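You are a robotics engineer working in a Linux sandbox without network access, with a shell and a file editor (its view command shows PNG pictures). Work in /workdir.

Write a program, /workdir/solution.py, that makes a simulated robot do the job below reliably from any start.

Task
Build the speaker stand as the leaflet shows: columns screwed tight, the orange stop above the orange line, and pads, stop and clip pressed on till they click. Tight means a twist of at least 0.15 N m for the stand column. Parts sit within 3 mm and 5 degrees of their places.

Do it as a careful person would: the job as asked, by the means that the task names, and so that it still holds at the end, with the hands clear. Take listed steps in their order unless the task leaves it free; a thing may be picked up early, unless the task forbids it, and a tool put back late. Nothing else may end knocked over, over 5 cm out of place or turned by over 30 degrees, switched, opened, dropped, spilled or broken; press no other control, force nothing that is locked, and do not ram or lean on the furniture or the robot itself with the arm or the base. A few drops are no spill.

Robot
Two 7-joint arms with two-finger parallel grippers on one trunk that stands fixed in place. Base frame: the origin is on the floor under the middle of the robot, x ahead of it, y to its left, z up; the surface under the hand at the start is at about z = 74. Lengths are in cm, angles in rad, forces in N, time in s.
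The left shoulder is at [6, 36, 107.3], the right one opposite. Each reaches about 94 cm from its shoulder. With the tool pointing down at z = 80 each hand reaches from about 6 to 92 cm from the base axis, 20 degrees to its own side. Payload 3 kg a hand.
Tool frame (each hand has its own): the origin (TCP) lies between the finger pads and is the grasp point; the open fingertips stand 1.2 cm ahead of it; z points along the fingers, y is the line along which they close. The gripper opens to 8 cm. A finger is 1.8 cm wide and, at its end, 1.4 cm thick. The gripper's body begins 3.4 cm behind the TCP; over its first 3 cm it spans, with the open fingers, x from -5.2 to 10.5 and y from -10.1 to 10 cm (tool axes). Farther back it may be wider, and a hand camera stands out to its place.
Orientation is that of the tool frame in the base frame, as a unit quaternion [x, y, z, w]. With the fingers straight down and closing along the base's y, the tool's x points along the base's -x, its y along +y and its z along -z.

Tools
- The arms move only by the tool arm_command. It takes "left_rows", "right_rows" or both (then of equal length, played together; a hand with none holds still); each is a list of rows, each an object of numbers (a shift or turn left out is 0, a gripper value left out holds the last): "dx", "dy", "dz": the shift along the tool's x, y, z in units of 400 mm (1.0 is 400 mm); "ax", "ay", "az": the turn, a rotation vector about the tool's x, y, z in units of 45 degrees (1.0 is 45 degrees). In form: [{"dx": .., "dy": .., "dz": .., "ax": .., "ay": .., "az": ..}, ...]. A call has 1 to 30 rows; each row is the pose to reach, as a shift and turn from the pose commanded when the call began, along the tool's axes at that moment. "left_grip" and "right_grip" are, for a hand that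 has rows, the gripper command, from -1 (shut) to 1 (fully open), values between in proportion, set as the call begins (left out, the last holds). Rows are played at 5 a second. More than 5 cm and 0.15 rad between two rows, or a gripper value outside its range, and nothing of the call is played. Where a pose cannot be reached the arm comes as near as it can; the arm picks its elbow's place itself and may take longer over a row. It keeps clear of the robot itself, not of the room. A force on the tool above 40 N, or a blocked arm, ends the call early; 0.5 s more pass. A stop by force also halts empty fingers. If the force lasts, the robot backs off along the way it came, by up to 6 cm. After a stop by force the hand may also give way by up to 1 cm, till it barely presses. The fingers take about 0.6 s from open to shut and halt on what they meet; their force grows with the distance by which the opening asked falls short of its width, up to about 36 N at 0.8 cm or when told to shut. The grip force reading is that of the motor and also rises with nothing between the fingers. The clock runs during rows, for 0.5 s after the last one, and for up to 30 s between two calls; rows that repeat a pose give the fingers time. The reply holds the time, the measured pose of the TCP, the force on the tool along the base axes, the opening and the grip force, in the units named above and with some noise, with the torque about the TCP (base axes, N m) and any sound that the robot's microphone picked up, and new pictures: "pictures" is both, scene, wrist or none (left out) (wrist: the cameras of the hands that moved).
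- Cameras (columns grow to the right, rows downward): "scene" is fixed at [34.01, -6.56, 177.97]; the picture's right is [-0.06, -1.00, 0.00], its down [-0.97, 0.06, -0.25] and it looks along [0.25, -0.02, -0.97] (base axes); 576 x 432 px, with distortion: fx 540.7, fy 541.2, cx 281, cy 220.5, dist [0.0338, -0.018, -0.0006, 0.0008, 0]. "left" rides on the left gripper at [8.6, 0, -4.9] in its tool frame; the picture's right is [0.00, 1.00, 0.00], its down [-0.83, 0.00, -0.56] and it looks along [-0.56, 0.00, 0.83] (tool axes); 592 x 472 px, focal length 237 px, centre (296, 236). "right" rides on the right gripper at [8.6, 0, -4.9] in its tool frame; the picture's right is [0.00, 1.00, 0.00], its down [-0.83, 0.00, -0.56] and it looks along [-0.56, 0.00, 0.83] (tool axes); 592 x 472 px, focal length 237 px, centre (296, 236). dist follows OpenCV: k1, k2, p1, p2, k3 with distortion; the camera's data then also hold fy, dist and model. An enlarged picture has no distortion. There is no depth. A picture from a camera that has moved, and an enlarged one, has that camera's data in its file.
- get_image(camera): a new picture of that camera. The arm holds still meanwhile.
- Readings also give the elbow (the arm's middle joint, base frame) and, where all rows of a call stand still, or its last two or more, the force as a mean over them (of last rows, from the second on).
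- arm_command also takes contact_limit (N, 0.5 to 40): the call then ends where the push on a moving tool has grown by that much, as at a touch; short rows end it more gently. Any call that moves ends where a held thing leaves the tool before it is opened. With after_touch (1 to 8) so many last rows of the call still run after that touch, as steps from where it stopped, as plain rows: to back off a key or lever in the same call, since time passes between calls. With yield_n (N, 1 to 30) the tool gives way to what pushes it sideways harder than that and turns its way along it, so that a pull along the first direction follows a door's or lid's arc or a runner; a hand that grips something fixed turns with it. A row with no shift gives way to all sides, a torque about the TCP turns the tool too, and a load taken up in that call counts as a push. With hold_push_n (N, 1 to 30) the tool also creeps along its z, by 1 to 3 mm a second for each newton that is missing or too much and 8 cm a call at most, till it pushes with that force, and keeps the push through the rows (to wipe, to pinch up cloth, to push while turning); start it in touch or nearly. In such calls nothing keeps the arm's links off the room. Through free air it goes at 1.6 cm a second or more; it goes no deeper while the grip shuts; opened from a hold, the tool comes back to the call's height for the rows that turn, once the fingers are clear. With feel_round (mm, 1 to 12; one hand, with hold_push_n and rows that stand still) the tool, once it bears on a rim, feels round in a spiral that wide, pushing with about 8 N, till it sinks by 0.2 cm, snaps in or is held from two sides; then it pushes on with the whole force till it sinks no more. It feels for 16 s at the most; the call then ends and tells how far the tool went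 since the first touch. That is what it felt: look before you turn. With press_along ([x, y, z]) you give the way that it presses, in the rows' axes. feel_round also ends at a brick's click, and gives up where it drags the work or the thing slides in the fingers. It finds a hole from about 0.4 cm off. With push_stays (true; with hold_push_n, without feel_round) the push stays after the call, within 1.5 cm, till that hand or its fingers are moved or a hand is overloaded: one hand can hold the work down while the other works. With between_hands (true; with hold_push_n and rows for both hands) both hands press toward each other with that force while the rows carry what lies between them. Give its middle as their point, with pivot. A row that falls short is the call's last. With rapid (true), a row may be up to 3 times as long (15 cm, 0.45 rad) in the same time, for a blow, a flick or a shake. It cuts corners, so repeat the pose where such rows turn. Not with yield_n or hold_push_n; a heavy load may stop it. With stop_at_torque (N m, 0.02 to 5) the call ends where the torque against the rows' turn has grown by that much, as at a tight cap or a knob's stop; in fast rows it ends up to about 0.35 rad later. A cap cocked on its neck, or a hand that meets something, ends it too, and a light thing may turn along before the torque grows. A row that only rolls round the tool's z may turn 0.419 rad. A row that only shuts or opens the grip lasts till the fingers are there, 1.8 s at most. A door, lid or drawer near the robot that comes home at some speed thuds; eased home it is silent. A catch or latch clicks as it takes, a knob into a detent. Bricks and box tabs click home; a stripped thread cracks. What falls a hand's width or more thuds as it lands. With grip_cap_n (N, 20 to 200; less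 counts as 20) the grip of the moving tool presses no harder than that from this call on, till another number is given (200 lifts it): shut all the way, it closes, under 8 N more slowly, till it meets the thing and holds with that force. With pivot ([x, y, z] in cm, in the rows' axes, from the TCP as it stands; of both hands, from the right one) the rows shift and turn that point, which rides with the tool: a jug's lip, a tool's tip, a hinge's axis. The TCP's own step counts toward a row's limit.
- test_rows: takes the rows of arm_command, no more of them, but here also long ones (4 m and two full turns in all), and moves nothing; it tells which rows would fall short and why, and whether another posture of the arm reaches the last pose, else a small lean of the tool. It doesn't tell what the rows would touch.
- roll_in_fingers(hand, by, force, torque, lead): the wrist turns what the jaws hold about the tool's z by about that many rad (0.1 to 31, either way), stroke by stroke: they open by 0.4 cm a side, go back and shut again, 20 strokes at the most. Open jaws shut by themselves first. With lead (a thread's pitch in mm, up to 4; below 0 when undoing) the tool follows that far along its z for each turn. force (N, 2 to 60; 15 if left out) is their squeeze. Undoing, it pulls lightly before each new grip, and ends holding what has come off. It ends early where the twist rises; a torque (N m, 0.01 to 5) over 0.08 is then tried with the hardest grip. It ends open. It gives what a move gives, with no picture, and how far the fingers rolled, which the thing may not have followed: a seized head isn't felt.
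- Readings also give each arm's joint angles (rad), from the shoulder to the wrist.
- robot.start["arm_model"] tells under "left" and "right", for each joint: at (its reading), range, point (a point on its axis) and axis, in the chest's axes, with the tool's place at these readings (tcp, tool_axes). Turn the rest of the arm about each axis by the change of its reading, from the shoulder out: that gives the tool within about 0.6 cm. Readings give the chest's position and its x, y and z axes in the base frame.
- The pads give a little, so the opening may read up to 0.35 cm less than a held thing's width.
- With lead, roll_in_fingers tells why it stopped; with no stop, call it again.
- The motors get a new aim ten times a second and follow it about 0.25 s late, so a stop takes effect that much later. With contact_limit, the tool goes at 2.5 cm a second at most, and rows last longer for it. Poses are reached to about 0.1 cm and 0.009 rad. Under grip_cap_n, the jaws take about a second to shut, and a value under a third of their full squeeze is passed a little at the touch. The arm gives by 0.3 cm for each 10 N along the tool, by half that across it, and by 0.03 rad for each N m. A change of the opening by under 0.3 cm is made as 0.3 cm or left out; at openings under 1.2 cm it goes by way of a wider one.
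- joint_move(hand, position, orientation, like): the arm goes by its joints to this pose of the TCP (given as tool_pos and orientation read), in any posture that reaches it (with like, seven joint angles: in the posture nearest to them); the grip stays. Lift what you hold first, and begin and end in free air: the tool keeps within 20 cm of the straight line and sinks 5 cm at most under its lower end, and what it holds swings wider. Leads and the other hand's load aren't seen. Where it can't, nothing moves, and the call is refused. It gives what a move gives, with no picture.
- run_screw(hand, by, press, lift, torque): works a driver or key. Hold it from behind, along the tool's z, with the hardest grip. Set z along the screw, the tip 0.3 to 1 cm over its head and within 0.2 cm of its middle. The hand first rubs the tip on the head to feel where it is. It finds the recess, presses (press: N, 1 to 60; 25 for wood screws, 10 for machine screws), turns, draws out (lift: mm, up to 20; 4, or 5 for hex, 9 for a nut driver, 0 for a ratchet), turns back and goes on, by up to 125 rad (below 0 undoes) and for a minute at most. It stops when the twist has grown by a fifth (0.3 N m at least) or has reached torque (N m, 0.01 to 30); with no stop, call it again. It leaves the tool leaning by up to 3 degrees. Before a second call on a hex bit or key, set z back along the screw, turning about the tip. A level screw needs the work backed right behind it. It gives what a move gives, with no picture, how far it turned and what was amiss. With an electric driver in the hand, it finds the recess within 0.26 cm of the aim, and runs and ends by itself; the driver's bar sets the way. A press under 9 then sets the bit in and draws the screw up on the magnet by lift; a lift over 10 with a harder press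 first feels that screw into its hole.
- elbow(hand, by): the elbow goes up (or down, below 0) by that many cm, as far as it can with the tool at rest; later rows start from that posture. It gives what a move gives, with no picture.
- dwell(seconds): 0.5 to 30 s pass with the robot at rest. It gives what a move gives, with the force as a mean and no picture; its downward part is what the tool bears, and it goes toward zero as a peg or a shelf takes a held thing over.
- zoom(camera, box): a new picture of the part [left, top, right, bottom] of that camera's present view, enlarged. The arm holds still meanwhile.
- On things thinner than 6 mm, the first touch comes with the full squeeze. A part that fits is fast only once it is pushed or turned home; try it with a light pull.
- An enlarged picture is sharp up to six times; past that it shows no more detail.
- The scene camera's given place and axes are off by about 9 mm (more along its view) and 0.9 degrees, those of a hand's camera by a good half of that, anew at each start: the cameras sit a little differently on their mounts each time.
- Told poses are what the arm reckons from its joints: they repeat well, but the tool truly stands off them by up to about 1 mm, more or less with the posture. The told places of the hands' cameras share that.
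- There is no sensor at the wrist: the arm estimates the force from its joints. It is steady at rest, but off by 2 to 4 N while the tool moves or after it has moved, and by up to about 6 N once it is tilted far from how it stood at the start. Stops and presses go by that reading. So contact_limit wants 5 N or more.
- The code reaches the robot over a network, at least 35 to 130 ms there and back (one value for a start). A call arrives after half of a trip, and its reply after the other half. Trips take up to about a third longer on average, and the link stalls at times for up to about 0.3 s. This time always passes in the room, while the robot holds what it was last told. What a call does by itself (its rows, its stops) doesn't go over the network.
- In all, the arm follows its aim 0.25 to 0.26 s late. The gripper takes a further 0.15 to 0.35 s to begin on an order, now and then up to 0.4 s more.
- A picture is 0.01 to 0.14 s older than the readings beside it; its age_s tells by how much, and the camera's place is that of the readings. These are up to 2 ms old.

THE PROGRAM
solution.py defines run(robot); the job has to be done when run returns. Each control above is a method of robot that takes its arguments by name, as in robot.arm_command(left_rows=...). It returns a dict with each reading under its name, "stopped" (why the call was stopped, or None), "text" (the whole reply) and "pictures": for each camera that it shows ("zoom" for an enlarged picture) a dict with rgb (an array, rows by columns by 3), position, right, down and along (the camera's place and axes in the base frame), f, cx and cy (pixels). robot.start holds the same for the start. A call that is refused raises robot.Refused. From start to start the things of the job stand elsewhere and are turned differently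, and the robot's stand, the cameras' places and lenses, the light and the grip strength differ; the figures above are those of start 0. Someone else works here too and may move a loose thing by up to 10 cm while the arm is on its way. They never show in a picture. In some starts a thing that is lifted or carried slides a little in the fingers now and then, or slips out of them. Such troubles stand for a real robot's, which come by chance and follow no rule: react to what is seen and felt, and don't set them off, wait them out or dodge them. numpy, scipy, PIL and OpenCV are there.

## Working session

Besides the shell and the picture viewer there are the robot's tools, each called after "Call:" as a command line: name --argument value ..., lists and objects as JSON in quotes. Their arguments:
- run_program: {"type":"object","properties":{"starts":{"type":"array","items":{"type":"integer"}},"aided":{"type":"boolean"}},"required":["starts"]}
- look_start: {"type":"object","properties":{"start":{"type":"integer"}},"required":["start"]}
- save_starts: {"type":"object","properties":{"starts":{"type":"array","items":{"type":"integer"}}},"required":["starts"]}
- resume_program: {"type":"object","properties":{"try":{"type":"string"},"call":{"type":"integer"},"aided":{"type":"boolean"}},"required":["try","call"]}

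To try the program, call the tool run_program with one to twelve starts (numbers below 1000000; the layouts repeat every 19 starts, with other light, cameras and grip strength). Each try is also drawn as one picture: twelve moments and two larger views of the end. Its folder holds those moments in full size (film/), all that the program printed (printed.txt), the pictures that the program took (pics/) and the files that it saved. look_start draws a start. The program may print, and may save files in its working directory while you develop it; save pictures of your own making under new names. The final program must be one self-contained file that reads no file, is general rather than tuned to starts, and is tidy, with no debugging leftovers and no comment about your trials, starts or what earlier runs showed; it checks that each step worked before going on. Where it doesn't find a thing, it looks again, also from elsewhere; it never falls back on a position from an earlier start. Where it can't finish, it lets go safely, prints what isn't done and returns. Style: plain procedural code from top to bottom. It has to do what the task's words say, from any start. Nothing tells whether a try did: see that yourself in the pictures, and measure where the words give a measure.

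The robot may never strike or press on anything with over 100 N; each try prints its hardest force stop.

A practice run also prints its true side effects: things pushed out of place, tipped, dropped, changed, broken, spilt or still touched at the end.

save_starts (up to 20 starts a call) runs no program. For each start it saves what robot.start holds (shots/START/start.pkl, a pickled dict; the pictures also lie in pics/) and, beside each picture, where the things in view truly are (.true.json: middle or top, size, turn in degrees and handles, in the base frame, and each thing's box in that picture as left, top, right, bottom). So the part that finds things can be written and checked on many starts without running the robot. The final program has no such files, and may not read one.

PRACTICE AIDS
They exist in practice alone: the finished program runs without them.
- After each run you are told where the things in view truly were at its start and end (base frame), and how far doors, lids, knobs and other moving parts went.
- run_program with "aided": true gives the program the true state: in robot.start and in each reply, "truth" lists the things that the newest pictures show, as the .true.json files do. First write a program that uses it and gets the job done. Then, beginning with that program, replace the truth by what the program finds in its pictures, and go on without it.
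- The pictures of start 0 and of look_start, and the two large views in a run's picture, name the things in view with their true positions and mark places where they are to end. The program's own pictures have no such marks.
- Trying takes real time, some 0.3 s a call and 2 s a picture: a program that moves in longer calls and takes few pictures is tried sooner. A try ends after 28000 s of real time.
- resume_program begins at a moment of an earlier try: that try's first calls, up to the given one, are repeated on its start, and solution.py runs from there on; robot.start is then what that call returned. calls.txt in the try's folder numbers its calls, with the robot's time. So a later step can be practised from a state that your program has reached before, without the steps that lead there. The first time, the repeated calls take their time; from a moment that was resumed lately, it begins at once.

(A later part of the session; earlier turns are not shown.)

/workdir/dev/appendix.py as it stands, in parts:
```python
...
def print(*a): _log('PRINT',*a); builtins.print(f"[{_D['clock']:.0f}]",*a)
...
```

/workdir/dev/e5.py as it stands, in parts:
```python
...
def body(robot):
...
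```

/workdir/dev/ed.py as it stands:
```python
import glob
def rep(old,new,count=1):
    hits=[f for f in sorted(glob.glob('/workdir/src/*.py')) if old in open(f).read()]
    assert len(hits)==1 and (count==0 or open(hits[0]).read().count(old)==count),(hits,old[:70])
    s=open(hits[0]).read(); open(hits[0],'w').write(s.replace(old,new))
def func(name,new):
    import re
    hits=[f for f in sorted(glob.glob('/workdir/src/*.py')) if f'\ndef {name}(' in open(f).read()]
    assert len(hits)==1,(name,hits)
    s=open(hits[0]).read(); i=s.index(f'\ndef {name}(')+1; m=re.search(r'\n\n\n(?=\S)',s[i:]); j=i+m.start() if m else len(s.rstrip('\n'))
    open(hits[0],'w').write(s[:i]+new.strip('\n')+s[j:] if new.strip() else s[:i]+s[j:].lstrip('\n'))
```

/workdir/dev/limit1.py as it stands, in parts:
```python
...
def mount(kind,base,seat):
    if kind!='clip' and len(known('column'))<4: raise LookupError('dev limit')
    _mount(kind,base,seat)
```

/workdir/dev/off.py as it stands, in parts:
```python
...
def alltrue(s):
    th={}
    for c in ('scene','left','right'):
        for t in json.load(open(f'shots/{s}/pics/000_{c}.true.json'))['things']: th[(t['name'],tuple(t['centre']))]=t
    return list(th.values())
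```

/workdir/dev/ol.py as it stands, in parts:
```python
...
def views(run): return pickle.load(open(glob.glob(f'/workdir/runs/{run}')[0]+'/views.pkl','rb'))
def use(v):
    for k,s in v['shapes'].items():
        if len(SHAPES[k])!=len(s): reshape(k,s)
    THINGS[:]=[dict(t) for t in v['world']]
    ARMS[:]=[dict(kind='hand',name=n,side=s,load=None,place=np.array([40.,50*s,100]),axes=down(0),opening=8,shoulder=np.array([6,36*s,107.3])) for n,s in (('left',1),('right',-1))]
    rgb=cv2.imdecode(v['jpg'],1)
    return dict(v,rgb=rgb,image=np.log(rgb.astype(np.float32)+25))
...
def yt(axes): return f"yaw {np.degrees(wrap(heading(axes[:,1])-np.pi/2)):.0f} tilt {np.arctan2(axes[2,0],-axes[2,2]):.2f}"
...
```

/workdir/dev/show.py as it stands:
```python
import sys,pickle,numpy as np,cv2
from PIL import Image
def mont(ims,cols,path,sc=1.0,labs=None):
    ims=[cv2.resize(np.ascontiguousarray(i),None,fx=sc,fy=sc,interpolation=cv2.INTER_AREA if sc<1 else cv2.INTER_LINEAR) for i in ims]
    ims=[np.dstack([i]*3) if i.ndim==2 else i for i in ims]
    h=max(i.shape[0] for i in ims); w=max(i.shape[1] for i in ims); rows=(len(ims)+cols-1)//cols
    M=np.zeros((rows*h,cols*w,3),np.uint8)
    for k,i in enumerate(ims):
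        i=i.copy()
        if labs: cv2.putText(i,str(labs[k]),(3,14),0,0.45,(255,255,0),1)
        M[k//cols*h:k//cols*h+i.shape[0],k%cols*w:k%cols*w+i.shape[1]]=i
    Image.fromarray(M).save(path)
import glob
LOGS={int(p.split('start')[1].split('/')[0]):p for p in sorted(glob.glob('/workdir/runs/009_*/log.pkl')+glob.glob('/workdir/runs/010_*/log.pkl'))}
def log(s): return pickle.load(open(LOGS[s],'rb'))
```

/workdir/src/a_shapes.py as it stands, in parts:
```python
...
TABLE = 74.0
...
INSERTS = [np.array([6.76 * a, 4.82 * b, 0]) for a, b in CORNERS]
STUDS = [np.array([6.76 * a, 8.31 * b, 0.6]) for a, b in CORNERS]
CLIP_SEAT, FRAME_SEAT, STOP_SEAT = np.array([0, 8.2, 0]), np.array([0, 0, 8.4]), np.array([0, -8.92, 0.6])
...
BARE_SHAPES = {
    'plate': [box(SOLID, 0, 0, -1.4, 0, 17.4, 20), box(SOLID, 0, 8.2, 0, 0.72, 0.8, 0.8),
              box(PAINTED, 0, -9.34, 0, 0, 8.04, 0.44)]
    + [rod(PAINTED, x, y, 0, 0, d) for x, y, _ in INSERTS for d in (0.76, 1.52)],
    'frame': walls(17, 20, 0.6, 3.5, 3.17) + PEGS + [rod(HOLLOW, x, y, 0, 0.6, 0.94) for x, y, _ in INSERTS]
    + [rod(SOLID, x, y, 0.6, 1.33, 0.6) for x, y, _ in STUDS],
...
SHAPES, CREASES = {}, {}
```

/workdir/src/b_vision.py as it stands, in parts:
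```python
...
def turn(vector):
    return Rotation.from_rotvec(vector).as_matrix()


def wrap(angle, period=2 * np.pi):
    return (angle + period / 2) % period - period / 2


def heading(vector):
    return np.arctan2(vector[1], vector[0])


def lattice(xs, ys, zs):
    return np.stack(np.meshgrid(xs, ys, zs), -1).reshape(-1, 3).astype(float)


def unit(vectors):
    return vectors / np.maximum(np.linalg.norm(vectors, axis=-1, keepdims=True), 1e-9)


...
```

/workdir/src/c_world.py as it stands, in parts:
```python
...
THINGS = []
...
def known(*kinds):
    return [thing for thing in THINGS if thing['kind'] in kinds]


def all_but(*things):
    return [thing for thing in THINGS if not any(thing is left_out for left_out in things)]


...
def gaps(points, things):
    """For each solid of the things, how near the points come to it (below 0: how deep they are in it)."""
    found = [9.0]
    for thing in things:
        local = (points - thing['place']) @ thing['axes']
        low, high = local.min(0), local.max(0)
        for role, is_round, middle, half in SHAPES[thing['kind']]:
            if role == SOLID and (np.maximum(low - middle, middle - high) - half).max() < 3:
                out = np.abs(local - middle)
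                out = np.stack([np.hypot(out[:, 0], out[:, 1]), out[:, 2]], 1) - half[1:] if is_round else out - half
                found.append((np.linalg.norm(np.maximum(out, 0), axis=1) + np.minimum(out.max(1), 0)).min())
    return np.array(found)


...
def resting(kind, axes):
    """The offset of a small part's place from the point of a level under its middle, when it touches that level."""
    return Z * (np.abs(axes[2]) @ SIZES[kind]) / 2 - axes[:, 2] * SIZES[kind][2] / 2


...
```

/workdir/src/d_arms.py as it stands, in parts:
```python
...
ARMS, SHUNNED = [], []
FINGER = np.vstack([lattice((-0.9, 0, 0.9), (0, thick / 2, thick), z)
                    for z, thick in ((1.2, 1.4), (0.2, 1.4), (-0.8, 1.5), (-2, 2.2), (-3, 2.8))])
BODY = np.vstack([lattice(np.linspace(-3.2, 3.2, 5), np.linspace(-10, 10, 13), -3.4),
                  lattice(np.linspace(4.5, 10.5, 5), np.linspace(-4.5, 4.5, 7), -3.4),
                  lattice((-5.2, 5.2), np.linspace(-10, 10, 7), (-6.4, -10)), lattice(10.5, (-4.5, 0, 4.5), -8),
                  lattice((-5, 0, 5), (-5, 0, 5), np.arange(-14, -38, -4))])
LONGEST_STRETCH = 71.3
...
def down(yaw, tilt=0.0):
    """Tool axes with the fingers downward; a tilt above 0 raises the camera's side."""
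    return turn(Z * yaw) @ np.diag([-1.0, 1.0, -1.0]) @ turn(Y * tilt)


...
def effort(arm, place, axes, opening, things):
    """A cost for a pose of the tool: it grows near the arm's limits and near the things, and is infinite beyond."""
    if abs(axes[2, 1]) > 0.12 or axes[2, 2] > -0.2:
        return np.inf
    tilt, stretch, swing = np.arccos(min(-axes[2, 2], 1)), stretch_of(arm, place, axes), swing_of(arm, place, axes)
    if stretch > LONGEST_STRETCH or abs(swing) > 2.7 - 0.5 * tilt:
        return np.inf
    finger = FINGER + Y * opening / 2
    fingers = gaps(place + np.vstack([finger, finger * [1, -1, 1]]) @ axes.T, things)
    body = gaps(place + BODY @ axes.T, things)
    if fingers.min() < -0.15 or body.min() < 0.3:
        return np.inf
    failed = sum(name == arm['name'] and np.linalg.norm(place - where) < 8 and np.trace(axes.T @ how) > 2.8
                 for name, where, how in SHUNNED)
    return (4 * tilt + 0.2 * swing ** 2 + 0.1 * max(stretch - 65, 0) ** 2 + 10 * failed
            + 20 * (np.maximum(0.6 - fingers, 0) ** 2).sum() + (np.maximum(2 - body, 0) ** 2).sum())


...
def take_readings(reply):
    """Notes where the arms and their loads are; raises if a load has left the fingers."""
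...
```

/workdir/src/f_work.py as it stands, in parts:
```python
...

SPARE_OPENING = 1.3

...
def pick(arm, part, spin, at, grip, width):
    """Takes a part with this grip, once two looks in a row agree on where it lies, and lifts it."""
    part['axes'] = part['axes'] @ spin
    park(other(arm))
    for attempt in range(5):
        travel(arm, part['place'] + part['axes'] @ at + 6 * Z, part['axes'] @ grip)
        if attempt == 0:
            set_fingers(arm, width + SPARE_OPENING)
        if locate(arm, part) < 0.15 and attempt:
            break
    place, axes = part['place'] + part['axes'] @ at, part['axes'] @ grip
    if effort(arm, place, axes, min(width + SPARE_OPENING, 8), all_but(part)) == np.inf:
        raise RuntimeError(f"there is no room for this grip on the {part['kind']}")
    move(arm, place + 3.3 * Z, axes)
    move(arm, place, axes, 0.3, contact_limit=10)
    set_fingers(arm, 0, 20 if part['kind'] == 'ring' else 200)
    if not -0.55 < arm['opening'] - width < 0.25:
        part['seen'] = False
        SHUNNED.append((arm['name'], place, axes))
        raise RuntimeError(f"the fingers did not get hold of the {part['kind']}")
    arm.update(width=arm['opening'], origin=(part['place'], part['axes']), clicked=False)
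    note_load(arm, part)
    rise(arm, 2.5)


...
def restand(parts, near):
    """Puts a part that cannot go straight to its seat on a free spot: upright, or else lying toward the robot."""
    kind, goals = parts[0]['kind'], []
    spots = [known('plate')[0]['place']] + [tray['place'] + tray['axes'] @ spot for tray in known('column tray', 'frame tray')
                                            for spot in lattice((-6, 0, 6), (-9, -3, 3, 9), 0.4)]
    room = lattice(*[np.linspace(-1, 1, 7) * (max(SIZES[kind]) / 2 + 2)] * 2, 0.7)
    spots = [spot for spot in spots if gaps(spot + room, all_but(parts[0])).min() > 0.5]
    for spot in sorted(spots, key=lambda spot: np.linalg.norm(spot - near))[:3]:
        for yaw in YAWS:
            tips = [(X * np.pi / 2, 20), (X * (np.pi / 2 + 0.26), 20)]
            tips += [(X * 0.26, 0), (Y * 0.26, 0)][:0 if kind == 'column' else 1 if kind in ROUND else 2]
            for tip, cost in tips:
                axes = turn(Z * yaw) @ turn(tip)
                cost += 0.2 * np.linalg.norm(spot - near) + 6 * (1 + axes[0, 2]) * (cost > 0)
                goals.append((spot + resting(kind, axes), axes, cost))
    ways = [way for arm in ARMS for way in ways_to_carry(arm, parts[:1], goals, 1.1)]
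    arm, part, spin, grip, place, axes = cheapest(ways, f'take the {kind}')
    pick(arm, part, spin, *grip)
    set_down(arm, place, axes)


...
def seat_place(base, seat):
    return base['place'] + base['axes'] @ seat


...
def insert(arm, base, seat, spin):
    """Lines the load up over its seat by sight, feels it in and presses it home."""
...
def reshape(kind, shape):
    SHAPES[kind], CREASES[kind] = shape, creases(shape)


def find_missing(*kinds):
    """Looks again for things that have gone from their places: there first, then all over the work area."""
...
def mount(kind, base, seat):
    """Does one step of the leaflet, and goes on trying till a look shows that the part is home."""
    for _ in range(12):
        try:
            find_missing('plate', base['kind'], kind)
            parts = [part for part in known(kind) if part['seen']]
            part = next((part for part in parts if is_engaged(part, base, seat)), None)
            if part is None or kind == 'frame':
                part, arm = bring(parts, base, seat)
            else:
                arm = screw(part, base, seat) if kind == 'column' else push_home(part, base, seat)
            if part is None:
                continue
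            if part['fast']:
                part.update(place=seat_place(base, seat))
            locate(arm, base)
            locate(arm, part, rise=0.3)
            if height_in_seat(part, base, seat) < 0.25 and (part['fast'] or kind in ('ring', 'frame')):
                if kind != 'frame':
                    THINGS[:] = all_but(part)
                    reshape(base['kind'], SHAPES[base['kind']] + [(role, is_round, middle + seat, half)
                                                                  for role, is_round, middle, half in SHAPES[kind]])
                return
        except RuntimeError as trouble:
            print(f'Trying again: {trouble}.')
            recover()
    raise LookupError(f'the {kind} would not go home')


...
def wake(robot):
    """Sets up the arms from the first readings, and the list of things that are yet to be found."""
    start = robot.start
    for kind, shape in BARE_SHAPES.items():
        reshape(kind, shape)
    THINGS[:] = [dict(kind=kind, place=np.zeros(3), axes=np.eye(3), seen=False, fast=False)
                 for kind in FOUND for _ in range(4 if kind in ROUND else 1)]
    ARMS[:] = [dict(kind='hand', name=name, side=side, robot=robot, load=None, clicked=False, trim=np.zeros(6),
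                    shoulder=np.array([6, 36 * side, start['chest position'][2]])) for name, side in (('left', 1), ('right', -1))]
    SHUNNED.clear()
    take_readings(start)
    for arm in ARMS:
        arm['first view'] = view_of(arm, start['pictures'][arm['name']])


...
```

```bash
cd /workdir && sed -n '/MOUNT clip/,/MOUNT column/p' runs/014_start2/out.txt | cut -c1-200 | grep -E 'plan|PRINT|scan|contact_limit|held|seat|DONE' | head -60; echo; sed -n '/MOUNT clip/,/MOUNT column/p' runs/014_start6/out.txt | cut -c1-200 | grep -E 'plan|PRINT|scan|contact_limit|held|seat|DONE' | head -60
```

```text
 116.2 #74   plan take the clip 30.6 right [76.5, -50.9, 75.1] yaw 112 tilt 0.52 -> yaw 90 tilt 0.52 w 2.8000000000000003
 136.8 #84       . r 12 {'contact_limit': 10} [74.92, -50.42, 76.51] yaw 113 tilt 0.52 F [-1.1, 2.0, 1.0] o 4.09 
 148.7 #90       . r 20 {'contact_limit': 6} [65.91, -10.35, 77.51] yaw 90 tilt 0.52 F [-1.4, 1.1, 2.1] o 2.71 ['the force on the tool changed by as much as was asked']
 157.9 #96   scan clip v16 n=48 0.83 [67.2, -11.3, 76.2] err [-0.08, 0.12, 0.01] dyaw 0.4 tilt 90.0/90 | 0.64 [84.3, -18.8, 75.3] err [18.31, -8.71, -0.91] dyaw 37.1 tilt 89.9/90 | 0.50 [83.4, -22.8, 
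 157.9 #96   plan take the clip 15.8 right [67.2, -11.3, 76.2] yaw -179 tilt 1.05 -> yaw 13 tilt -0.52 w 2.6000000000000005
 194.9 #105       . r 12 {'contact_limit': 10} [64.22, -11.42, 78.38] yaw -179 tilt 1.04 F [-2.1, 1.8, 3.5] o 3.9 ['the force on the tool changed by as much as was asked']
 196.1 #106       . r 5 {'contact_limit': 10} [64.21, -11.43, 78.37] yaw -179 tilt 1.04 F [-2.1, 1.7, 5.2] o 3.9 ['the force on the tool changed by as much as was asked']
 197.2 #107       . r 5 {'contact_limit': 10} [64.19, -11.39, 78.35] yaw -179 tilt 1.04 F [-3.0, 3.0, 5.2] o 3.9 ['the force on the tool changed by as much as was asked']
 197.2 #107 PRINT Trying again: the right hand did not get to its place.
 199.9 #109   plan take the clip 16.6 left [67.2, -11.4, 76.2] yaw -179 tilt 1.05 -> yaw 13 tilt -0.52 w 2.6000000000000005
 221.3 #119 PRINT Trying again: there is no room for this grip on the clip.
 224.1 #121   plan take the clip 10.6 right [67.2, -11.4, 76.2] yaw 1 tilt -0.27 -> yaw 105 tilt 1.05 w 2.6000000000000005
 247.6 #132       . r 12 {'contact_limit': 10} [65.65, -11.36, 77.08] yaw 0 tilt -0.26 F [-1.0, 0.5, 0.3] o 3.9 
 255.0 #136       . r 23  [66.14, -10.95, 80.16] yaw 86 tilt 0.80 F [-2.0, 0.3, 0.7] o 0.0 ['the held thing left the tool']
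 255.0 #136 PRINT Trying again: the clip slipped out of the fingers.
 263.8 #141   scan clip v24 n=50 0.77 [66.0, -11.6, 76.2] err [-0.0, 0.03, -0.0] dyaw 0.2 tilt 90.1/90 | 0.50 [54.1, -8.5, 75.3] err [-11.93, 5.89, -0.9] dyaw 34.0 tilt 90.0/90 | 0.50 [55.6, -15.4, 75
 263.8 #141   plan take the clip 9.9 right [66.0, -11.6, 76.2] yaw 76 tilt -0.26 -> yaw 105 tilt 1.05 w 2.6000000000000005
 297.8 #149       . r 12 {'contact_limit': 10} [65.58, -13.23, 77.09] yaw 75 tilt -0.26 F [0.2, 1.1, 0.3] o 3.85 
 308.5 #154       . r 20 {'contact_limit': 6} [65.68, -10.35, 77.68] yaw 105 tilt 1.05 F [-2.0, 1.8, 2.3] o 2.56 ['the force on the tool changed by as much as was asked']
 319.3 #160   scan clip v28 n=46 0.90 [65.7, -10.7, 75.4] err [-0.08, 0.06, 0.01] dyaw -0.5 tilt 0.0/0 | 0.49 [72.5, 6.0, 74.6] err [6.74, 16.79, -0.8] dyaw 34.7 tilt 0.1/0 | 0.47 [82.6, -21.5, 75.3] 
 319.3 #160   plan take the clip 0.2 right [65.7, -10.7, 75.4] yaw 14 tilt -0.00 -> yaw 103 tilt 0.00 w 1.6
 349.1 #168       . r 11 {'contact_limit': 10} [65.69, -10.69, 77.58] yaw 14 tilt -0.01 F [0.9, 0.8, 0.6] o 2.95 
 351.1 #171    held clip v32 shares [0.74, 0.46, 0.58, 0.38] moved [-0.08, 0.12, -0.05] offset [-0.09, 0.1, 2.21] err [0.03, 0.16, 0.01] dyaw -0.5 tilt 0.7/0
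 355.8 #176    held clip v34 shares [0.83, 0.59, 0.64, 0.5] moved [-0.1, -0.02, 0.01] offset [-0.19, 0.08, 2.22] err [-0.11, 0.19, -0.04] dyaw -0.2 tilt 0.9/1
 359.9 #181       . r 8 {'contact_limit': 6} [58.0, -13.23, 78.32] yaw 103 tilt -0.00 F [0.8, 0.7, 1.7] o 1.6 ['the force on the tool changed by as much as was asked']
 369.9 #186    seat clip [-0.03, 0.01, -0.0] tilt 0.5 
 369.9 #186 DONE clip

 115.1 #72   plan take the clip 22.6 right [60.2, -41.6, 75.2] yaw -72 tilt -0.26 -> yaw 90 tilt 1.05 w 2.6000000000000005
 132.6 #80 PRINT Trying again: there is no room for this grip on the clip.
 135.5 #82   plan take the clip 25.4 right [60.2, -41.5, 75.1] yaw -71 tilt -0.26 -> yaw 90 tilt 1.05 w 2.6000000000000005
 144.7 #90       . r 12 {'contact_limit': 10} [59.65, -40.08, 76.69] yaw -71 tilt -0.27 F [0.3, -0.8, 0.8] o 3.89 ['the force on the tool changed by as much as was asked']
 145.7 #91       . r 2 {'contact_limit': 10} [59.68, -39.96, 76.69] yaw -71 tilt -0.27 F [-0.5, -0.5, -0.5] o 3.89 ['the force on the tool changed by as much as was asked']
 146.9 #92       . r 2 {'contact_limit': 10} [59.68, -39.96, 76.67] yaw -71 tilt -0.27 F [-0.2, 0.1, 0.0] o 3.89 ['the force on the tool changed by as much as was asked']
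 146.9 #92 PRINT Trying again: the right hand did not get to its place.
 149.8 #94   plan take the clip 36.2 right [60.2, -41.5, 75.2] yaw -71 tilt -0.27 -> yaw 90 tilt 1.05 w 2.6000000000000005
 154.0 #100 PRINT Trying again: there is no room for this grip on the clip.
 156.7 #102   plan take the clip 31.2 right [60.4, -41.5, 75.1] yaw -72 tilt -0.27 -> yaw 90 tilt 1.05 w 2.6000000000000005
 165.3 #110       . r 11 {'contact_limit': 10} [59.78, -39.83, 76.65] yaw -72 tilt -0.27 F [-0.9, 0.3, 1.2] o 3.89 
 181.7 #117       . r 19 {'contact_limit': 6} [50.13, -11.71, 77.63] yaw 90 tilt 1.05 F [-0.4, -0.1, 1.4] o 2.54 ['the force on the tool changed by as much as was asked']
 192.2 #123   scan clip v22 n=50 0.79 [50.3, -12.9, 75.2] err [0.11, -0.23, -0.16] dyaw 1.3 tilt 0.1/0 | 0.67 [41.8, -17.2, 76.6] err [-8.61, -3.11, -0.25] dyaw 10.9 tilt 90.0/0 | 0.65 [41.7, -16.2, 7
 192.2 #123   plan take the clip 0.3 right [50.3, -12.9, 75.2] yaw 91 tilt 0.00 -> yaw 8 tilt 0.00 w 2.6000000000000005
 226.1 #131       . r 12 {'contact_limit': 10} [50.27, -12.92, 77.53] yaw 90 tilt -0.01 F [0.6, -0.1, 0.6] o 3.96 
 228.3 #134    held clip v26 shares [0.83, 0.39, 0.83, 0.27] moved [-0.01, -0.09, -0.07] offset [-0.09, -0.1, 2.19] err [0.08, -0.04, -0.09] dyaw -0.3 tilt 0.7/0
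 233.2 #139    held clip v28 shares [0.77, 0.76, 0.75, 0.27] moved [-0.15, -0.05, 0.03] offset [-0.24, -0.15, 2.23] err [0.14, -0.12, -0.05] dyaw -0.1 tilt 0.7/1
 237.6 #144       . r 8 {'contact_limit': 6} [57.75, -12.06, 78.32] yaw 8 tilt -0.03 F [1.1, -0.2, 0.6] o 2.61 ['the force on the tool changed by as much as was asked']
 243.0 #149    seat clip [0.02, 0.11, -0.11] tilt 0.5 
 243.0 #149 DONE clip
```

```bash
cd /workdir/dev && sed -n '/MOUNT clip/,/MOUNT column/p' ../runs/014_start6/out.txt | cut -c1-200 | head -50; cat > /tmp/t1.py <<'E'
import sys; sys.path.insert(0,'/workdir/dev')
from ol import *
import ol
V=views('014_start6')
for i in (16,17):
    v=use(V[i]); print(v['tag'],v['clock'])
v=use(V[17])
place=np.array([59.68,-39.96,76.67]); axes=down(np.radians(-71),-0.27)
f=FINGER+Y*3.89/2
for t in THINGS:
    if t['seen']:
        a=gaps(place+np.vstack([f,f*[1,-1,1]])@axes.T,[t]); b=gaps(place+BODY@axes.T,[t])
        if min(a.min(),b.min())<3: print(t['kind'],t['place'].round(2),a.round(2),b.round(2))
print([ (x['name'],x['centre']) for x in v['truth']])
E
python3 /tmp/t1.py; python3 ol.py a 2 1 014_start6 14 17
```

```text
 115.1 #72 MOUNT clip [58.2, -12.0, 75.2] real 138 cpu 40
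 115.1 #72   plan take the clip 22.6 right [60.2, -41.6, 75.2] yaw -72 tilt -0.26 -> yaw 90 tilt 1.05 w 2.6000000000000005
 124.4 #73       . l 12  [39.92, 50.07, 101.67] yaw -0 tilt -0.01 F [0.4, 1.5, -0.6] o 7.99 
 125.2 #74       . l 1  [40.03, 49.94, 100.05] yaw -0 tilt 0.01 F [0.7, 1.5, 0.7] o 7.99 
 128.2 #75       . r 12  [59.72, -39.89, 99.99] yaw -72 tilt -0.27 F [-0.8, -0.3, -0.5] o 7.99 
 130.0 #76       . r 6  [59.66, -39.74, 82.73] yaw -72 tilt -0.27 F [-0.5, 0.0, 0.0] o 7.99 
 131.7 #77       . r 1 {'grip_cap_n': 200, 'right_grip': -0.02499999999999991} [59.59, -39.82, 82.77] yaw -72 tilt -0.27 F [-0.3, 0.4, -1.0] o 3.89 
 131.7 #78    see clip v14 share 0.76 moved [-0.02, 0.08, -0.04] err [0.05, -0.1, -0.01] dyaw 0.1 tilt 90.2/90
 132.6 #79       . r 1  [59.65, -39.78, 82.79] yaw -71 tilt -0.26 F [0.2, -0.3, -1.1] o 3.89 
 132.6 #80    see clip v15 share 0.76 moved [0.03, -0.02, -0.04] err [0.09, -0.12, -0.06] dyaw -0.2 tilt 90.2/90
 132.6 #80 PRINT Trying again: there is no room for this grip on the clip.
 133.9 #81       . r 1 {'grip_cap_n': 200, 'right_grip': 0.22250000000000014} [59.65, -39.78, 82.79] yaw -71 tilt -0.26 F [-0.1, -0.4, -1.0] o 4.88 
 135.5 #82       . r 5  [59.58, -39.78, 88.71] yaw -71 tilt -0.26 F [-0.5, -0.5, -0.7] o 4.88 
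 135.5 #82   plan take the clip 25.4 right [60.2, -41.5, 75.1] yaw -71 tilt -0.26 -> yaw 90 tilt 1.05 w 2.6000000000000005
 137.2 #83       . r 1  [59.8, -39.95, 88.73] yaw -71 tilt -0.27 F [-0.9, 0.0, 0.0] o 4.88 
 138.6 #84       . r 3  [59.68, -39.96, 82.08] yaw -71 tilt -0.27 F [1.2, -0.6, 0.1] o 4.88 
 139.7 #85       . r 1 {'grip_cap_n': 200, 'right_grip': -0.02499999999999991} [59.68, -39.96, 82.08] yaw -71 tilt -0.27 F [0.2, 0.1, -0.1] o 3.89 
 139.7 #86    see clip v16 share 0.75 moved [-0.02, -0.02, 0.0] err [0.07, -0.13, -0.05] dyaw -0.2 tilt 90.3/90
 140.6 #87       . r 1  [59.67, -39.97, 82.09] yaw -71 tilt -0.27 F [-0.4, 0.0, -0.6] o 3.89 
 140.6 #88    see clip v17 share 0.76 moved [-0.0, 0.03, 0.0] err [0.06, -0.11, -0.06] dyaw -0.2 tilt 90.3/90
 141.6 #89       . r 1  [59.7, -39.94, 79.53] yaw -71 tilt -0.27 F [0.4, -0.2, 1.1] o 3.89 
 144.7 #90       . r 12 {'contact_limit': 10} [59.65, -40.08, 76.69] yaw -71 tilt -0.27 F [0.3, -0.8, 0.8] o 3.89 ['the force on the tool changed by as much as was asked']
 145.7 #91       . r 2 {'contact_limit': 10} [59.68, -39.96, 76.69] yaw -71 tilt -0.27 F [-0.5, -0.5, -0.5] o 3.89 ['the force on the tool changed by as much as was asked']
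 146.9 #92       . r 2 {'contact_limit': 10} [59.68, -39.96, 76.67] yaw -71 tilt -0.27 F [-0.2, 0.1, 0.0] o 3.89 ['the force on the tool changed by as much as was asked']
 146.9 #92 PRINT Trying again: the right hand did not get to its place.
 148.1 #93       . r 1 {'grip_cap_n': 200, 'right_grip': 0.22250000000000014} [59.68, -39.95, 76.7] yaw -71 tilt -0.27 F [-0.4, -0.3, 0.2] o 4.88 
 149.8 #94       . r 5  [59.59, -39.98, 82.62] yaw -71 tilt -0.27 F [1.0, -0.6, -2.8] o 4.88 
 149.8 #94   plan take the clip 36.2 right [60.2, -41.5, 75.2] yaw -71 tilt -0.27 -> yaw 90 tilt 1.05 w 2.6000000000000005
 151.3 #95       . r 1  [59.74, -39.92, 82.62] yaw -71 tilt -0.27 F [0.3, -0.9, -2.1] o 4.88 
 152.1 #96       . r 1  [59.65, -39.94, 82.12] yaw -71 tilt -0.27 F [0.0, -0.1, 0.9] o 4.88 
 153.1 #97       . r 1 {'grip_cap_n': 200, 'right_grip': -0.02499999999999991} [59.63, -39.95, 82.12] yaw -71 tilt -0.27 F [0.4, -0.1, 1.1] o 3.89 
 153.1 #98    see clip v18 share 0.77 moved [0.18, 0.03, -0.0] err [0.06, -0.17, -0.06] dyaw 0.4 tilt 90.4/90
 154.0 #99       . r 1  [59.96, -39.97, 82.16] yaw -72 tilt -0.27 F [-1.6, 0.1, 0.4] o 3.89 
 154.0 #100    see clip v19 share 0.77 moved [-0.02, -0.04, -0.0] err [0.04, -0.21, -0.07] dyaw 0.5 tilt 90.5/90
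 154.0 #100 PRINT Trying again: there is no room for this grip on the clip.
 155.2 #101       . r 1 {'grip_cap_n': 200, 'right_grip': 0.22250000000000014} [59.96, -39.95, 82.15] yaw -72 tilt -0.27 F [-1.9, 0.1, 0.3] o 4.88 
 156.7 #102       . r 5  [59.89, -39.97, 88.09] yaw -72 tilt -0.27 F [0.3, 0.1, -2.3] o 4.88 
 156.7 #102   plan take the clip 31.2 right [60.4, -41.5, 75.1] yaw -72 tilt -0.27 -> yaw 90 tilt 1.05 w 2.6000000000000005
 158.4 #103       . r 1  [59.83, -39.76, 88.06] yaw -72 tilt -0.27 F [-0.2, -1.9, -1.4] o 4.88 
 159.6 #104       . r 2  [59.83, -39.85, 82.71] yaw -72 tilt -0.27 F [0.1, -1.0, -0.7] o 4.88 
 160.6 #105       . r 1 {'grip_cap_n': 200, 'right_grip': -0.02499999999999991} [59.81, -39.84, 82.71] yaw -72 tilt -0.27 F [-0.4, -0.7, -1.0] o 3.89 
 160.6 #106    see clip v20 share 0.77 moved [0.02, 0.02, -0.02] err [0.06, -0.19, -0.09] dyaw 0.5 tilt 90.5/90
 161.5 #107       . r 1  [59.81, -39.84, 82.7] yaw -72 tilt -0.27 F [-0.4, -0.7, -1.0] o 3.89 
 161.5 #108    see clip v21 share 0.76 moved [-0.0, -0.0, 0.0] err [0.06, -0.19, -0.09] dyaw 0.4 tilt 90.4/90
 162.5 #109       . r 1  [59.89, -39.71, 79.91] yaw -71 tilt -0.26 F [-1.2, -0.5, 0.2] o 3.89 
 165.3 #110       . r 11 {'contact_limit': 10} [59.78, -39.83, 76.65] yaw -72 tilt -0.27 F [-0.9, 0.3, 1.2] o 3.89 
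 166.5 #111       . r 1 {'grip_cap_n': 200, 'right_grip': -1.0} [59.79, -39.83, 76.65] yaw -72 tilt -0.27 F [-1.0, 0.2, 1.1] o 2.54 
 167.4 #112       . r 2  [59.75, -39.8, 79.11] yaw -72 tilt -0.27 F [-0.2, -0.4, -1.4] o 2.54 
 168.6 #113       . r 2  [59.77, -39.78, 83.14] yaw -72 tilt -0.27 F [-0.2, -0.6, -0.7] o 2.54 
 173.9 #114       . r 23  [53.23, -20.82, 83.47] yaw 44 tilt 0.68 F [-0.5, 1.1, 0.6] o 2.54 
see 139.7
see 140.6
stop [ 58.93 -34.34  74.4 ] [9.  1.4] [9.   0.74]
clip [ 60.22 -41.56  75.15] [9.   0.64] [9.   3.82]
frame tray [ 48.08 -40.29  74.05] [ 9.    0.81 -0.16] [9.   2.74 2.09 2.09 3.56]
leaflet [ 68.53 -20.89  74.01] [9.] [9.   1.54]
[('stand base plate', [50.0, -13.2, 75.1]), ('top frame', [42.0, -48.9, 76.4]), ('damper ring', [49.5, 23.7, 75.1]), ('damper ring', [49.6, 17.7, 75.1]), ('damper ring', [49.8, 11.7, 75.1]), ('damper ring', [50.0, 5.7, 75.1]), ('stand column', [58.9, 24.0, 79.6]), ('cork pad', [40.5, 23.4, 75.1]), ('stand column', [59.1, 18.0, 79.6]), ('cork pad', [40.7, 17.4, 75.1]), ('stand column', [59.3, 12.0, 79.6]), ('cork pad', [40.8, 11.4, 75.1]), ('stand column', [59.5, 6.0, 79.6]), ('cork pad', [41.0, 5.4, 75.1]), ('front stop', [58.8, -34.1, 75.7]), ('cable clip', [59.7, -40.1, 75.2])]
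```

View /workdir/pics/a.png

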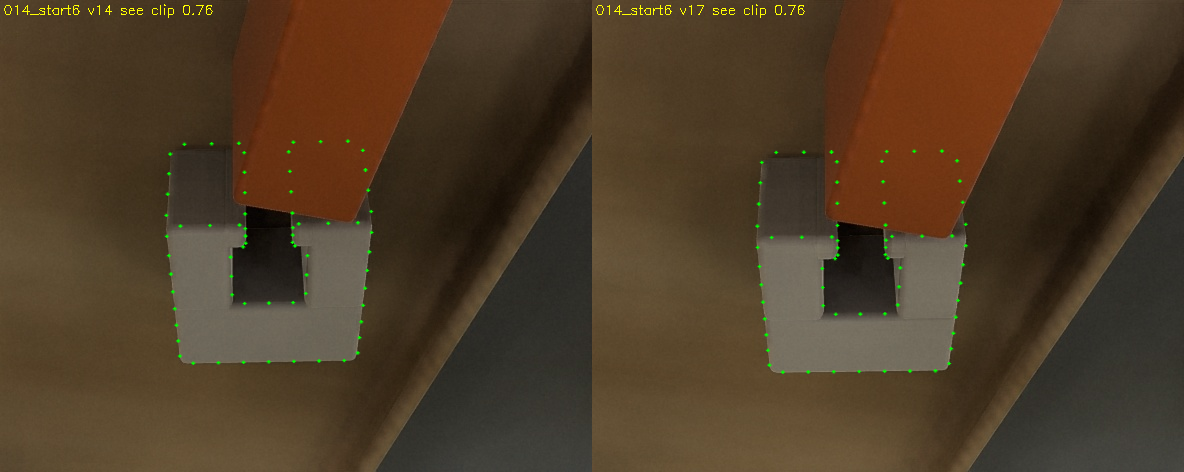

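```bash
cd /workdir/dev && ls; cat lay.py; for s in 2 6 8 9; do grep -E 'scan (frame tray|column tray|basket|leaflet|stop|plate)' ../runs/014_start$s/out.txt | cut -c1-110; done; python3 - <<'E'
import sys; sys.path.insert(0,'/workdir/dev')
from ol import *
for s in (2,6,8,9):
    V=views(f'014_start{s}'); v=use(V[14])
    g={t['kind']:t for t in THINGS}
    T=g['frame tray']; C=g['column tray']; P=g['plate']
    print(s,'stop in tray',((g['stop']['place']-T['place'])@T['axes']).round(2),np.degrees(heading(T['axes'][:,0])).round(1),np.degrees(heading(g['stop']['axes'][:,0])).round(1),
      'cols',[((c['place']-C['place'])@C['axes']).round(1).tolist() for c in known('column')[:2]],np.degrees(heading(C['axes'][:,0])).round(1),'leaf',(g['leaflet']['place']-P['place']).round(1),np.degrees(heading(g['leaflet']['axes'][:,0])).round(1),'basket',(g['basket']['place']-T['place']).round(1))
E
```

```text
appendix.py
cal.pkl
e1.py
e2.py
e3.py
e4.py
e5.py
e6.py
ed.py
lay.py
lib0.py
lib1.py
limit1.py
off.py
ol.py
p1.py
p2.py
q.py
show.py
t1.py
t2.py
t3.py
t4.py
t5.py
t6.py
t7.py
t8.py
t9.py
vt.py
import sys; sys.path.insert(0,'dev')
from off import *
for s in range(19):
    T=alltrue(s); g=lambda n:[t for t in T if t['name']==n]
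    f=lambda t:f"{t['centre'][0]:.0f},{t['centre'][1]:.0f},{t['centre'][2]:.1f} y{t['yaw']:.0f}"+(f" t{t['tilt']:.0f}" if t['tilt'] else '')
    st=pickle.load(open(f'shots/{s}/start.pkl','rb'))
    cols=g('stand column'); pads=g('cork pad')
    print(s,'| P',*map(f,g('stand base plate')),'| F',*map(f,g('top frame')),'| S',*map(f,g('front stop')),'| C',*map(f,g('cable clip')),'| col x',max(t['centre'][0] for t in cols),'y',[round(t['centre'][1]) for t in cols],'pad x',min(t['centre'][0] for t in pads),'| L',np.round(st['left_tool_pos']),'R',np.round(st['right_tool_pos']))
print(set(t['name'] for s in range(19) for t in alltrue(s)))
   6.5 #5   scan plate v0 n=1 0.62 [66.4, -11.4, 75.7] err [0.5, -0.11, 0.28] dyaw 0.5 tilt 0.2/0
  16.6 #7   scan leaflet v1 n=1 0.50 [81.9, -8.6, 73.9] 
  46.2 #29   scan frame tray v2 n=1 0.59 [64.8, -40.6, 73.9] 
  48.9 #35   scan stop v6 n=8 0.86 [76.3, -35.8, 74.3] err [0.02, -0.0, -0.12] dyaw 0.1 tilt 0.4/0 | 0.52 [77.
  54.9 #38   scan basket v7 n=1 0.50 [87.5, -67.7, 74.1] 
  84.1 #47   scan leaflet v9 n=1 0.67 [82.1, -7.9, 74.1] 
 113.6 #69   scan column tray v10 n=1 0.73 [61.9, 14.5, 74.2] 
   6.9 #5   scan plate v0 n=1 0.86 [49.9, -13.1, 75.7] err [-0.06, 0.08, 0.29] dyaw 0.5 tilt 0.1/0
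  15.8 #7   scan leaflet v1 n=1 0.63 [67.9, -21.3, 74.2] 
  46.1 #28   scan frame tray v2 n=1 0.60 [48.1, -40.3, 74.1] 
  48.9 #34   scan stop v6 n=6 0.90 [58.9, -34.3, 74.4] err [0.12, -0.24, 0.0] dyaw -0.4 tilt 0.3/0 | 0.72 [59.
  55.1 #37   scan basket v7 n=1 0.51 [72.7, -68.0, 74.0] 
  81.2 #45   scan leaflet v9 n=1 0.54 [68.5, -20.9, 74.0] 
 112.3 #67   scan column tray v10 n=1 0.64 [49.7, 14.8, 74.0] 
   6.5 #5   scan plate v0 n=1 0.67 [66.9, -16.7, 75.2] err [-0.07, 0.46, -0.15] dyaw -0.2 tilt 0.7/0
  16.8 #7   scan leaflet v1 n=1 0.57 [89.3, -14.7, 73.9] 
  47.3 #29   scan frame tray v2 n=1 0.64 [69.3, -44.4, 73.8] 
  50.7 #35   scan stop v6 n=7 0.90 [80.6, -39.5, 74.2] err [0.2, -0.11, -0.24] dyaw -0.3 tilt 0.2/0 | 0.50 [82
  57.1 #38   scan basket v7 n=1 0.49 [92.8, -72.8, 74.0] 
  86.9 #47   scan leaflet v9 n=1 0.53 [87.6, -14.9, 73.9] 
 122.0 #69   scan column tray v10 n=1 0.62 [67.8, 10.0, 73.8] 
   7.0 #5   scan plate v0 n=1 0.80 [69.8, -20.4, 75.2] err [-0.51, -0.72, -0.25] dyaw -0.5 tilt 0.7/0
  17.8 #7   scan leaflet v1 n=1 0.61 [87.2, -15.1, 74.0] 
  48.0 #29   scan frame tray v2 n=1 0.57 [68.5, -45.5, 74.0] 
  50.6 #35   scan stop v6 n=7 0.91 [79.9, -40.9, 74.3] err [0.14, -0.18, -0.06] dyaw 0.0 tilt 0.1/0 | 0.48 [79
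  57.0 #38   scan basket v7 n=1 0.55 [92.7, -72.8, 74.1] 
  85.3 #47   scan leaflet v9 n=1 0.70 [88.0, -14.2, 74.1] 
 121.7 #69   scan column tray v10 n=1 0.66 [66.8, 10.2, 74.2] 
2 stop in tray [-5.2  11.38  0.37] -92.0 88.1 cols [[3.1, 9.7, 1.3], [9.0, 9.6, 1.3]] -89.3 leaf [16.3  3.4 -1.3] -88.3 basket [ 22.7 -27.1   0.2]
6 stop in tray [-5.06 11.29  0.37] -85.4 94.6 cols [[9.1, 9.5, 1.3], [3.1, 9.6, 1.3]] -88.4 leaf [18.5 -7.7 -1.2] -92.3 basket [ 24.6 -27.7  -0.1]
8 stop in tray [-5.17 11.23  0.37] -91.4 88.7 cols [[3.1, 9.7, 1.2], [-9.0, 9.7, 1.2]] -90.6 leaf [20.5  2.3 -1.5] -80.9 basket [ 23.6 -28.5   0.3]
9 stop in tray [-4.93 11.35  0.24] -91.5 88.0 cols [[3.0, 9.6, 1.3], [-9.0, 9.6, 1.3]] -90.9 leaf [17.5  5.5 -1.3] -90.5 basket [ 24.3 -27.3   0.1]
```

```bash
cd /workdir/dev && python3 - <<'E'
from ed import *
rep('''    """For each solid of the things, how near the points come to it (below 0: how deep they are in it)."""
    found = [9.0]
''','''    """How near the points come to the table and to each solid of the things (below 0: how deep they are in it)."""
    found = [points[:, 2].min() - TABLE]
''')
rep('''                  lattice((-5.2, 5.2), np.linspace(-10, 10, 7), (-6.4, -10)), lattice(10.5, (-4.5, 0, 4.5), -8),
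''','''                  lattice(-5.2, np.linspace(-3, 3, 5), -4.3), lattice(10.5, (-4.5, 0, 4.5), -8),
                  lattice((-5.2, 5.2), np.linspace(-10, 10, 7), (-6.4, -10)),
''')
rep('''    if fingers.min() < -0.15 or body.min() < 0.3:
        return np.inf
    failed = sum(name == arm['name'] and np.linalg.norm(place - where) < 8 and np.trace(axes.T @ how) > 2.8
                 for name, where, how in SHUNNED)
    return (4 * tilt + 0.2 * swing ** 2 + 0.1 * max(stretch - 65, 0) ** 2 + 10 * failed
''','''    failed = sum(name == arm['name'] and np.linalg.norm(place - where) < 8 and np.trace(axes.T @ how) > 2.95
                 for name, where, how in SHUNNED)
    if fingers.min() < -0.05 or body.min() < 0.3 or failed > 1:
        return np.inf
    return (4 * tilt + 0.2 * swing ** 2 + 0.1 * max(stretch - 65, 0) ** 2 + 15 * failed
''')
rep('SPARE_OPENING = 1.3','SPARE_OPENING = 1.1')
rep('''    if effort(arm, place, axes, min(width + SPARE_OPENING, 8), all_but(part)) == np.inf:''',
'''    if effort(arm, place + 0.1 * Z, axes, min(width + SPARE_OPENING - 0.2, 8), all_but(part)) == np.inf:''')
rep('''    for _ in range(12):
        try:
            find_missing(''','''    for attempt in range(12):
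        if attempt % 6 == 0:
            SHUNNED.clear()
        try:
            find_missing(''')
rep('''    SHUNNED.clear()
    take_readings(start)''','''    take_readings(start)''')
rep('''    spots = [known('plate')[0]['place']] + [tray['place'] + tray['axes'] @ spot for tray in known('column tray', 'frame tray')
                                            for spot in lattice((-6, 0, 6), (-9, -3, 3, 9), 0.4)]
''','''    spots = [thing['place'] + thing['axes'] @ spot for thing in known('plate', 'column tray', 'frame tray')
             for spot in (lattice((-3, 3), (-4, 0, 3), 0) if thing['kind'] == 'plate' else lattice((-6, 0, 6), (-9, -3, 3, 9), 0.4))]
''')
rep("key=lambda spot: np.linalg.norm(spot - near))[:3]:","key=lambda spot: np.linalg.norm(spot - near))[:6]:")
E
cat > plan.py <<'E'
"""planner dry run on the true layouts"""
import sys; sys.path.insert(0,'/workdir/dev')
from off import alltrue
import ol, numpy as np
from ol import *
N={'stand base plate':'plate','top frame':'frame','stand column':'column','damper ring':'ring','cork pad':'pad','front stop':'stop','cable clip':'clip'}
MID={'plate':-0.3,'frame':0.7,'column':4.25,'ring':0.7,'pad':0.7,'stop':1.3,'clip':1.4}
def setup(s):
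    for k,sh in BARE_SHAPES.items(): reshape(k,sh)
    THINGS[:]=[]; SHUNNED.clear()
    for t in alltrue(s):
        k=N[t['name']]; A=turn(Z*np.radians(t['yaw']))
        if t['tilt']>80: A=A@turn(X*np.pi/2)
        THINGS.append(dict(kind=k,place=np.array(t['centre'])-A[:,2]*MID[k],axes=A,seen=True,fast=False))
    st=known('stop')[0]; A=turn(Z*(wrap(heading(st['axes'][:,0])+np.pi/2,np.pi)-np.pi/2)); T=st['place']-A@[-5.1,11.3,0.4]
    THINGS.append(dict(kind='frame tray',place=T,axes=A,seen=True))
    THINGS.append(dict(kind='basket',place=T+[23.5,-27.5,0],axes=turn(-Z*np.pi/2),seen=True))
    c=sorted([c['place'] for c in known('column')],key=lambda p:-p[1]); A=turn(Z*heading(c[-1]-c[0]))
    THINGS.append(dict(kind='column tray',place=np.mean(c,0)-A@[0,9.6,1.4],axes=A,seen=True))
    THINGS.append(dict(kind='leaflet',place=known('plate')[0]['place']+[17,0,-1.4],axes=turn(-Z*np.pi/2)@turn(-0.49*X),seen=True))
    ARMS[:]=[dict(kind='hand',name=n,side=s,load=None,place=np.array([40.,50*s,100]),axes=down(0),opening=8,shoulder=np.array([6,36*s,107.3])) for n,s in (('left',1),('right',-1))]
out=[]
_ch=ol.cheapest
def ch(options,what):
    r=_ch(options,what)
    if what.startswith('take'): out.append(f"[{min(o[0] for o in options):.0f} {r[0]['name'][0]} {yt(r[1]['axes']@r[2]@r[3][1]).replace('yaw ','').replace(' tilt ','/')}>{yt(r[5]@r[3][1]).replace('yaw ','').replace(' tilt ','/')}")
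    return r
ol.cheapest=ch
def pick(arm,part,spin,at,grip,width): arm['load']=part; part['axes']=part['axes']@spin
def set_down(arm,place,axes):
    p=arm['load']; arm['load']=None; k=p['kind']; lev=place-resting(k,axes)
    up=np.argmax(np.abs(axes[2])); v=axes[:,up]*np.sign(axes[2,up]); r=np.cross(v,Z); A=turn(unit(r)*np.arcsin(min(1,np.linalg.norm(r))))@axes
    p.update(place=lev+resting(k,A),axes=A); out.append(f" down{np.round(lev-known('plate')[0]['place'],0)[:2]}]")
def insert(arm,base,seat,spin):
    p=arm['load']; arm['load']=None; p.update(place=seat_place(base,seat),axes=base['axes']@spin,fast=True); out.append(']')
ol.pick,ol.set_down,ol.insert=pick,set_down,insert
ol.locate=lambda *a,**k:0; ol.find_missing=lambda *a:0; ol.recover=lambda:0
def pr(*a):
    out.append(' !'+str(a[0])[14:])
    if sum(o.startswith(' !') for o in out)>1: raise LookupError
ol.print=pr
kinds=sys.argv[1].split(',')
for s in map(int,sys.argv[2:]):
    setup(s); plate,frame=known('plate')[0],known('frame')[0]
    steps = ([('clip', plate, CLIP_SEAT)] + [('column', plate, i) for i in INSERTS] + [('ring', plate, i + 7 * Z) for i in INSERTS] + [('frame', plate, FRAME_SEAT)] + [('pad', frame, stud) for stud in STUDS] + [('stop', frame, STOP_SEAT)])
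    order = [kind for kind, _, _ in steps]
    steps.sort(key=lambda step: (order.index(step[0]), -np.linalg.norm(seat_place(plate, step[2]) - ARMS[0]['shoulder'])))
    last=None; line=''
    for kind,base,seat in steps:
        out.clear(); t=time.time()
        if kind in kinds:
            try: mount(kind,base,seat)
            except LookupError: out.append('FAILED')
            if kind!=last: line+=f'\n{s} {kind} '
            line+=''.join(out)+f"{time.time()-t:.0f}s "; last=kind
            if 'FAILED' not in out: continue
        p=known(kind)[0]
        if kind=='frame': p.update(place=seat_place(base,seat),axes=base['axes'])
        else:
            THINGS[:]=all_but(p); reshape(base['kind'], SHAPES[base['kind']] + [(a,b,m+seat,h) for a,b,m,h in SHAPES[kind]])
    print(line.strip('\n'),flush=True)
E
cd /workdir; (python3 dev/plan.py clip 0 1 2 3 4 5 6 7 8 9 > /tmp/p1.txt 2>&1 &  python3 dev/plan.py clip 10 11 12 13 14 15 16 17 18 > /tmp/p2.txt 2>&1; wait); cat /tmp/p1.txt /tmp/p2.txt
```

```text
0 clip [30 r -100/-0.26>90/-0.26 down[-2.  4.]][11 r 0/-0.52>90/0.79 down[-4. -2.]][0 r 0/0.00>70/0.00]9s 
1 clip  !no way to take the clip. !no way to take the clip.FAILED0s 
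2 clip [29 r 113/0.52>90/0.52 down[-4.  2.]][11 r 0/-0.52>75/0.79 down[-2. -4.]][0 r 75/-0.00>13/0.00]13s 
3 clip [23 r -43/-0.00>-180/-0.00 down[-2.  4.]][11 r -180/0.79>30/-0.53 down[-4. -2.]][0 l -60/0.00>-113/0.00]15s 
4 clip [27 r 11/0.26>0/0.00 down[ 3. -3.]][12 l 0/-0.26>180/1.05 down[-4. -3.]][0 l -90/-0.00>-93/0.00]15s 
5 clip [32 r 160/0.52>0/0.26 down[ 4. -2.]][11 r -180/0.79>75/-0.53 down[ 4. -2.]][0 r 75/-0.00>11/0.00]14s 
6 clip [22 r -71/-0.26>90/1.05 down[-0.  3.]][0 r 90/-0.00>8/0.00]2s 
7 clip [29 r 168/0.26>90/0.26 down[-2.  4.]][11 r 0/-0.52>75/0.79 down[-2.  4.]][0 l -15/-0.00>-108/0.00]16s 
8 clip [25 r -70/-0.00>90/-0.00 down[4. 2.]][12 r 0/-0.26>165/1.05 down[-5. -1.]][0 r 75/-0.00>70/0.00]10s 
9 clip [4 r -92/0.00>95/0.00]0s 
10 clip [25 r -35/-0.26>90/1.05 down[-4.  3.]][0 r 90/-0.00>4/0.00]4s 
11 clip [23 r -79/-0.26>120/1.05 down[2. 4.]][0 r 30/0.00>108/0.00]2s 
12 clip [31 r 116/0.52>90/0.52 down[3. 3.]][11 r 0/-0.26>90/1.05 down[3. 3.]][0 r 90/-0.00>7/0.00]14s 
13 clip [32 r 56/-0.00>-180/-0.00 down[-3.  3.]][19 l -180/1.05>-1/-0.52]1s 
14 clip [3 r -86/0.00>95/0.00]0s 
15 clip [30 r -39/-0.26>90/-0.26 down[2. 4.]][11 r 0/-0.26>105/1.05 down[-1.  3.]][0 r 105/-0.00>16/0.00]17s 
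16 clip [16 r -55/-0.26>180/1.05 down[-4.  2.]][0 r 90/0.00>97/0.00]4s 
17 clip [17 r -61/-0.26>150/1.05 down[-5. -1.]][0 r 60/-0.00>62/0.00]2s 
18 clip [22 r -43/-0.00>90/-0.00 down[3. 3.]][11 r -180/0.79>60/-0.53 down[ 3. -3.]][0 r 60/0.00>-8/0.00]13s 
```

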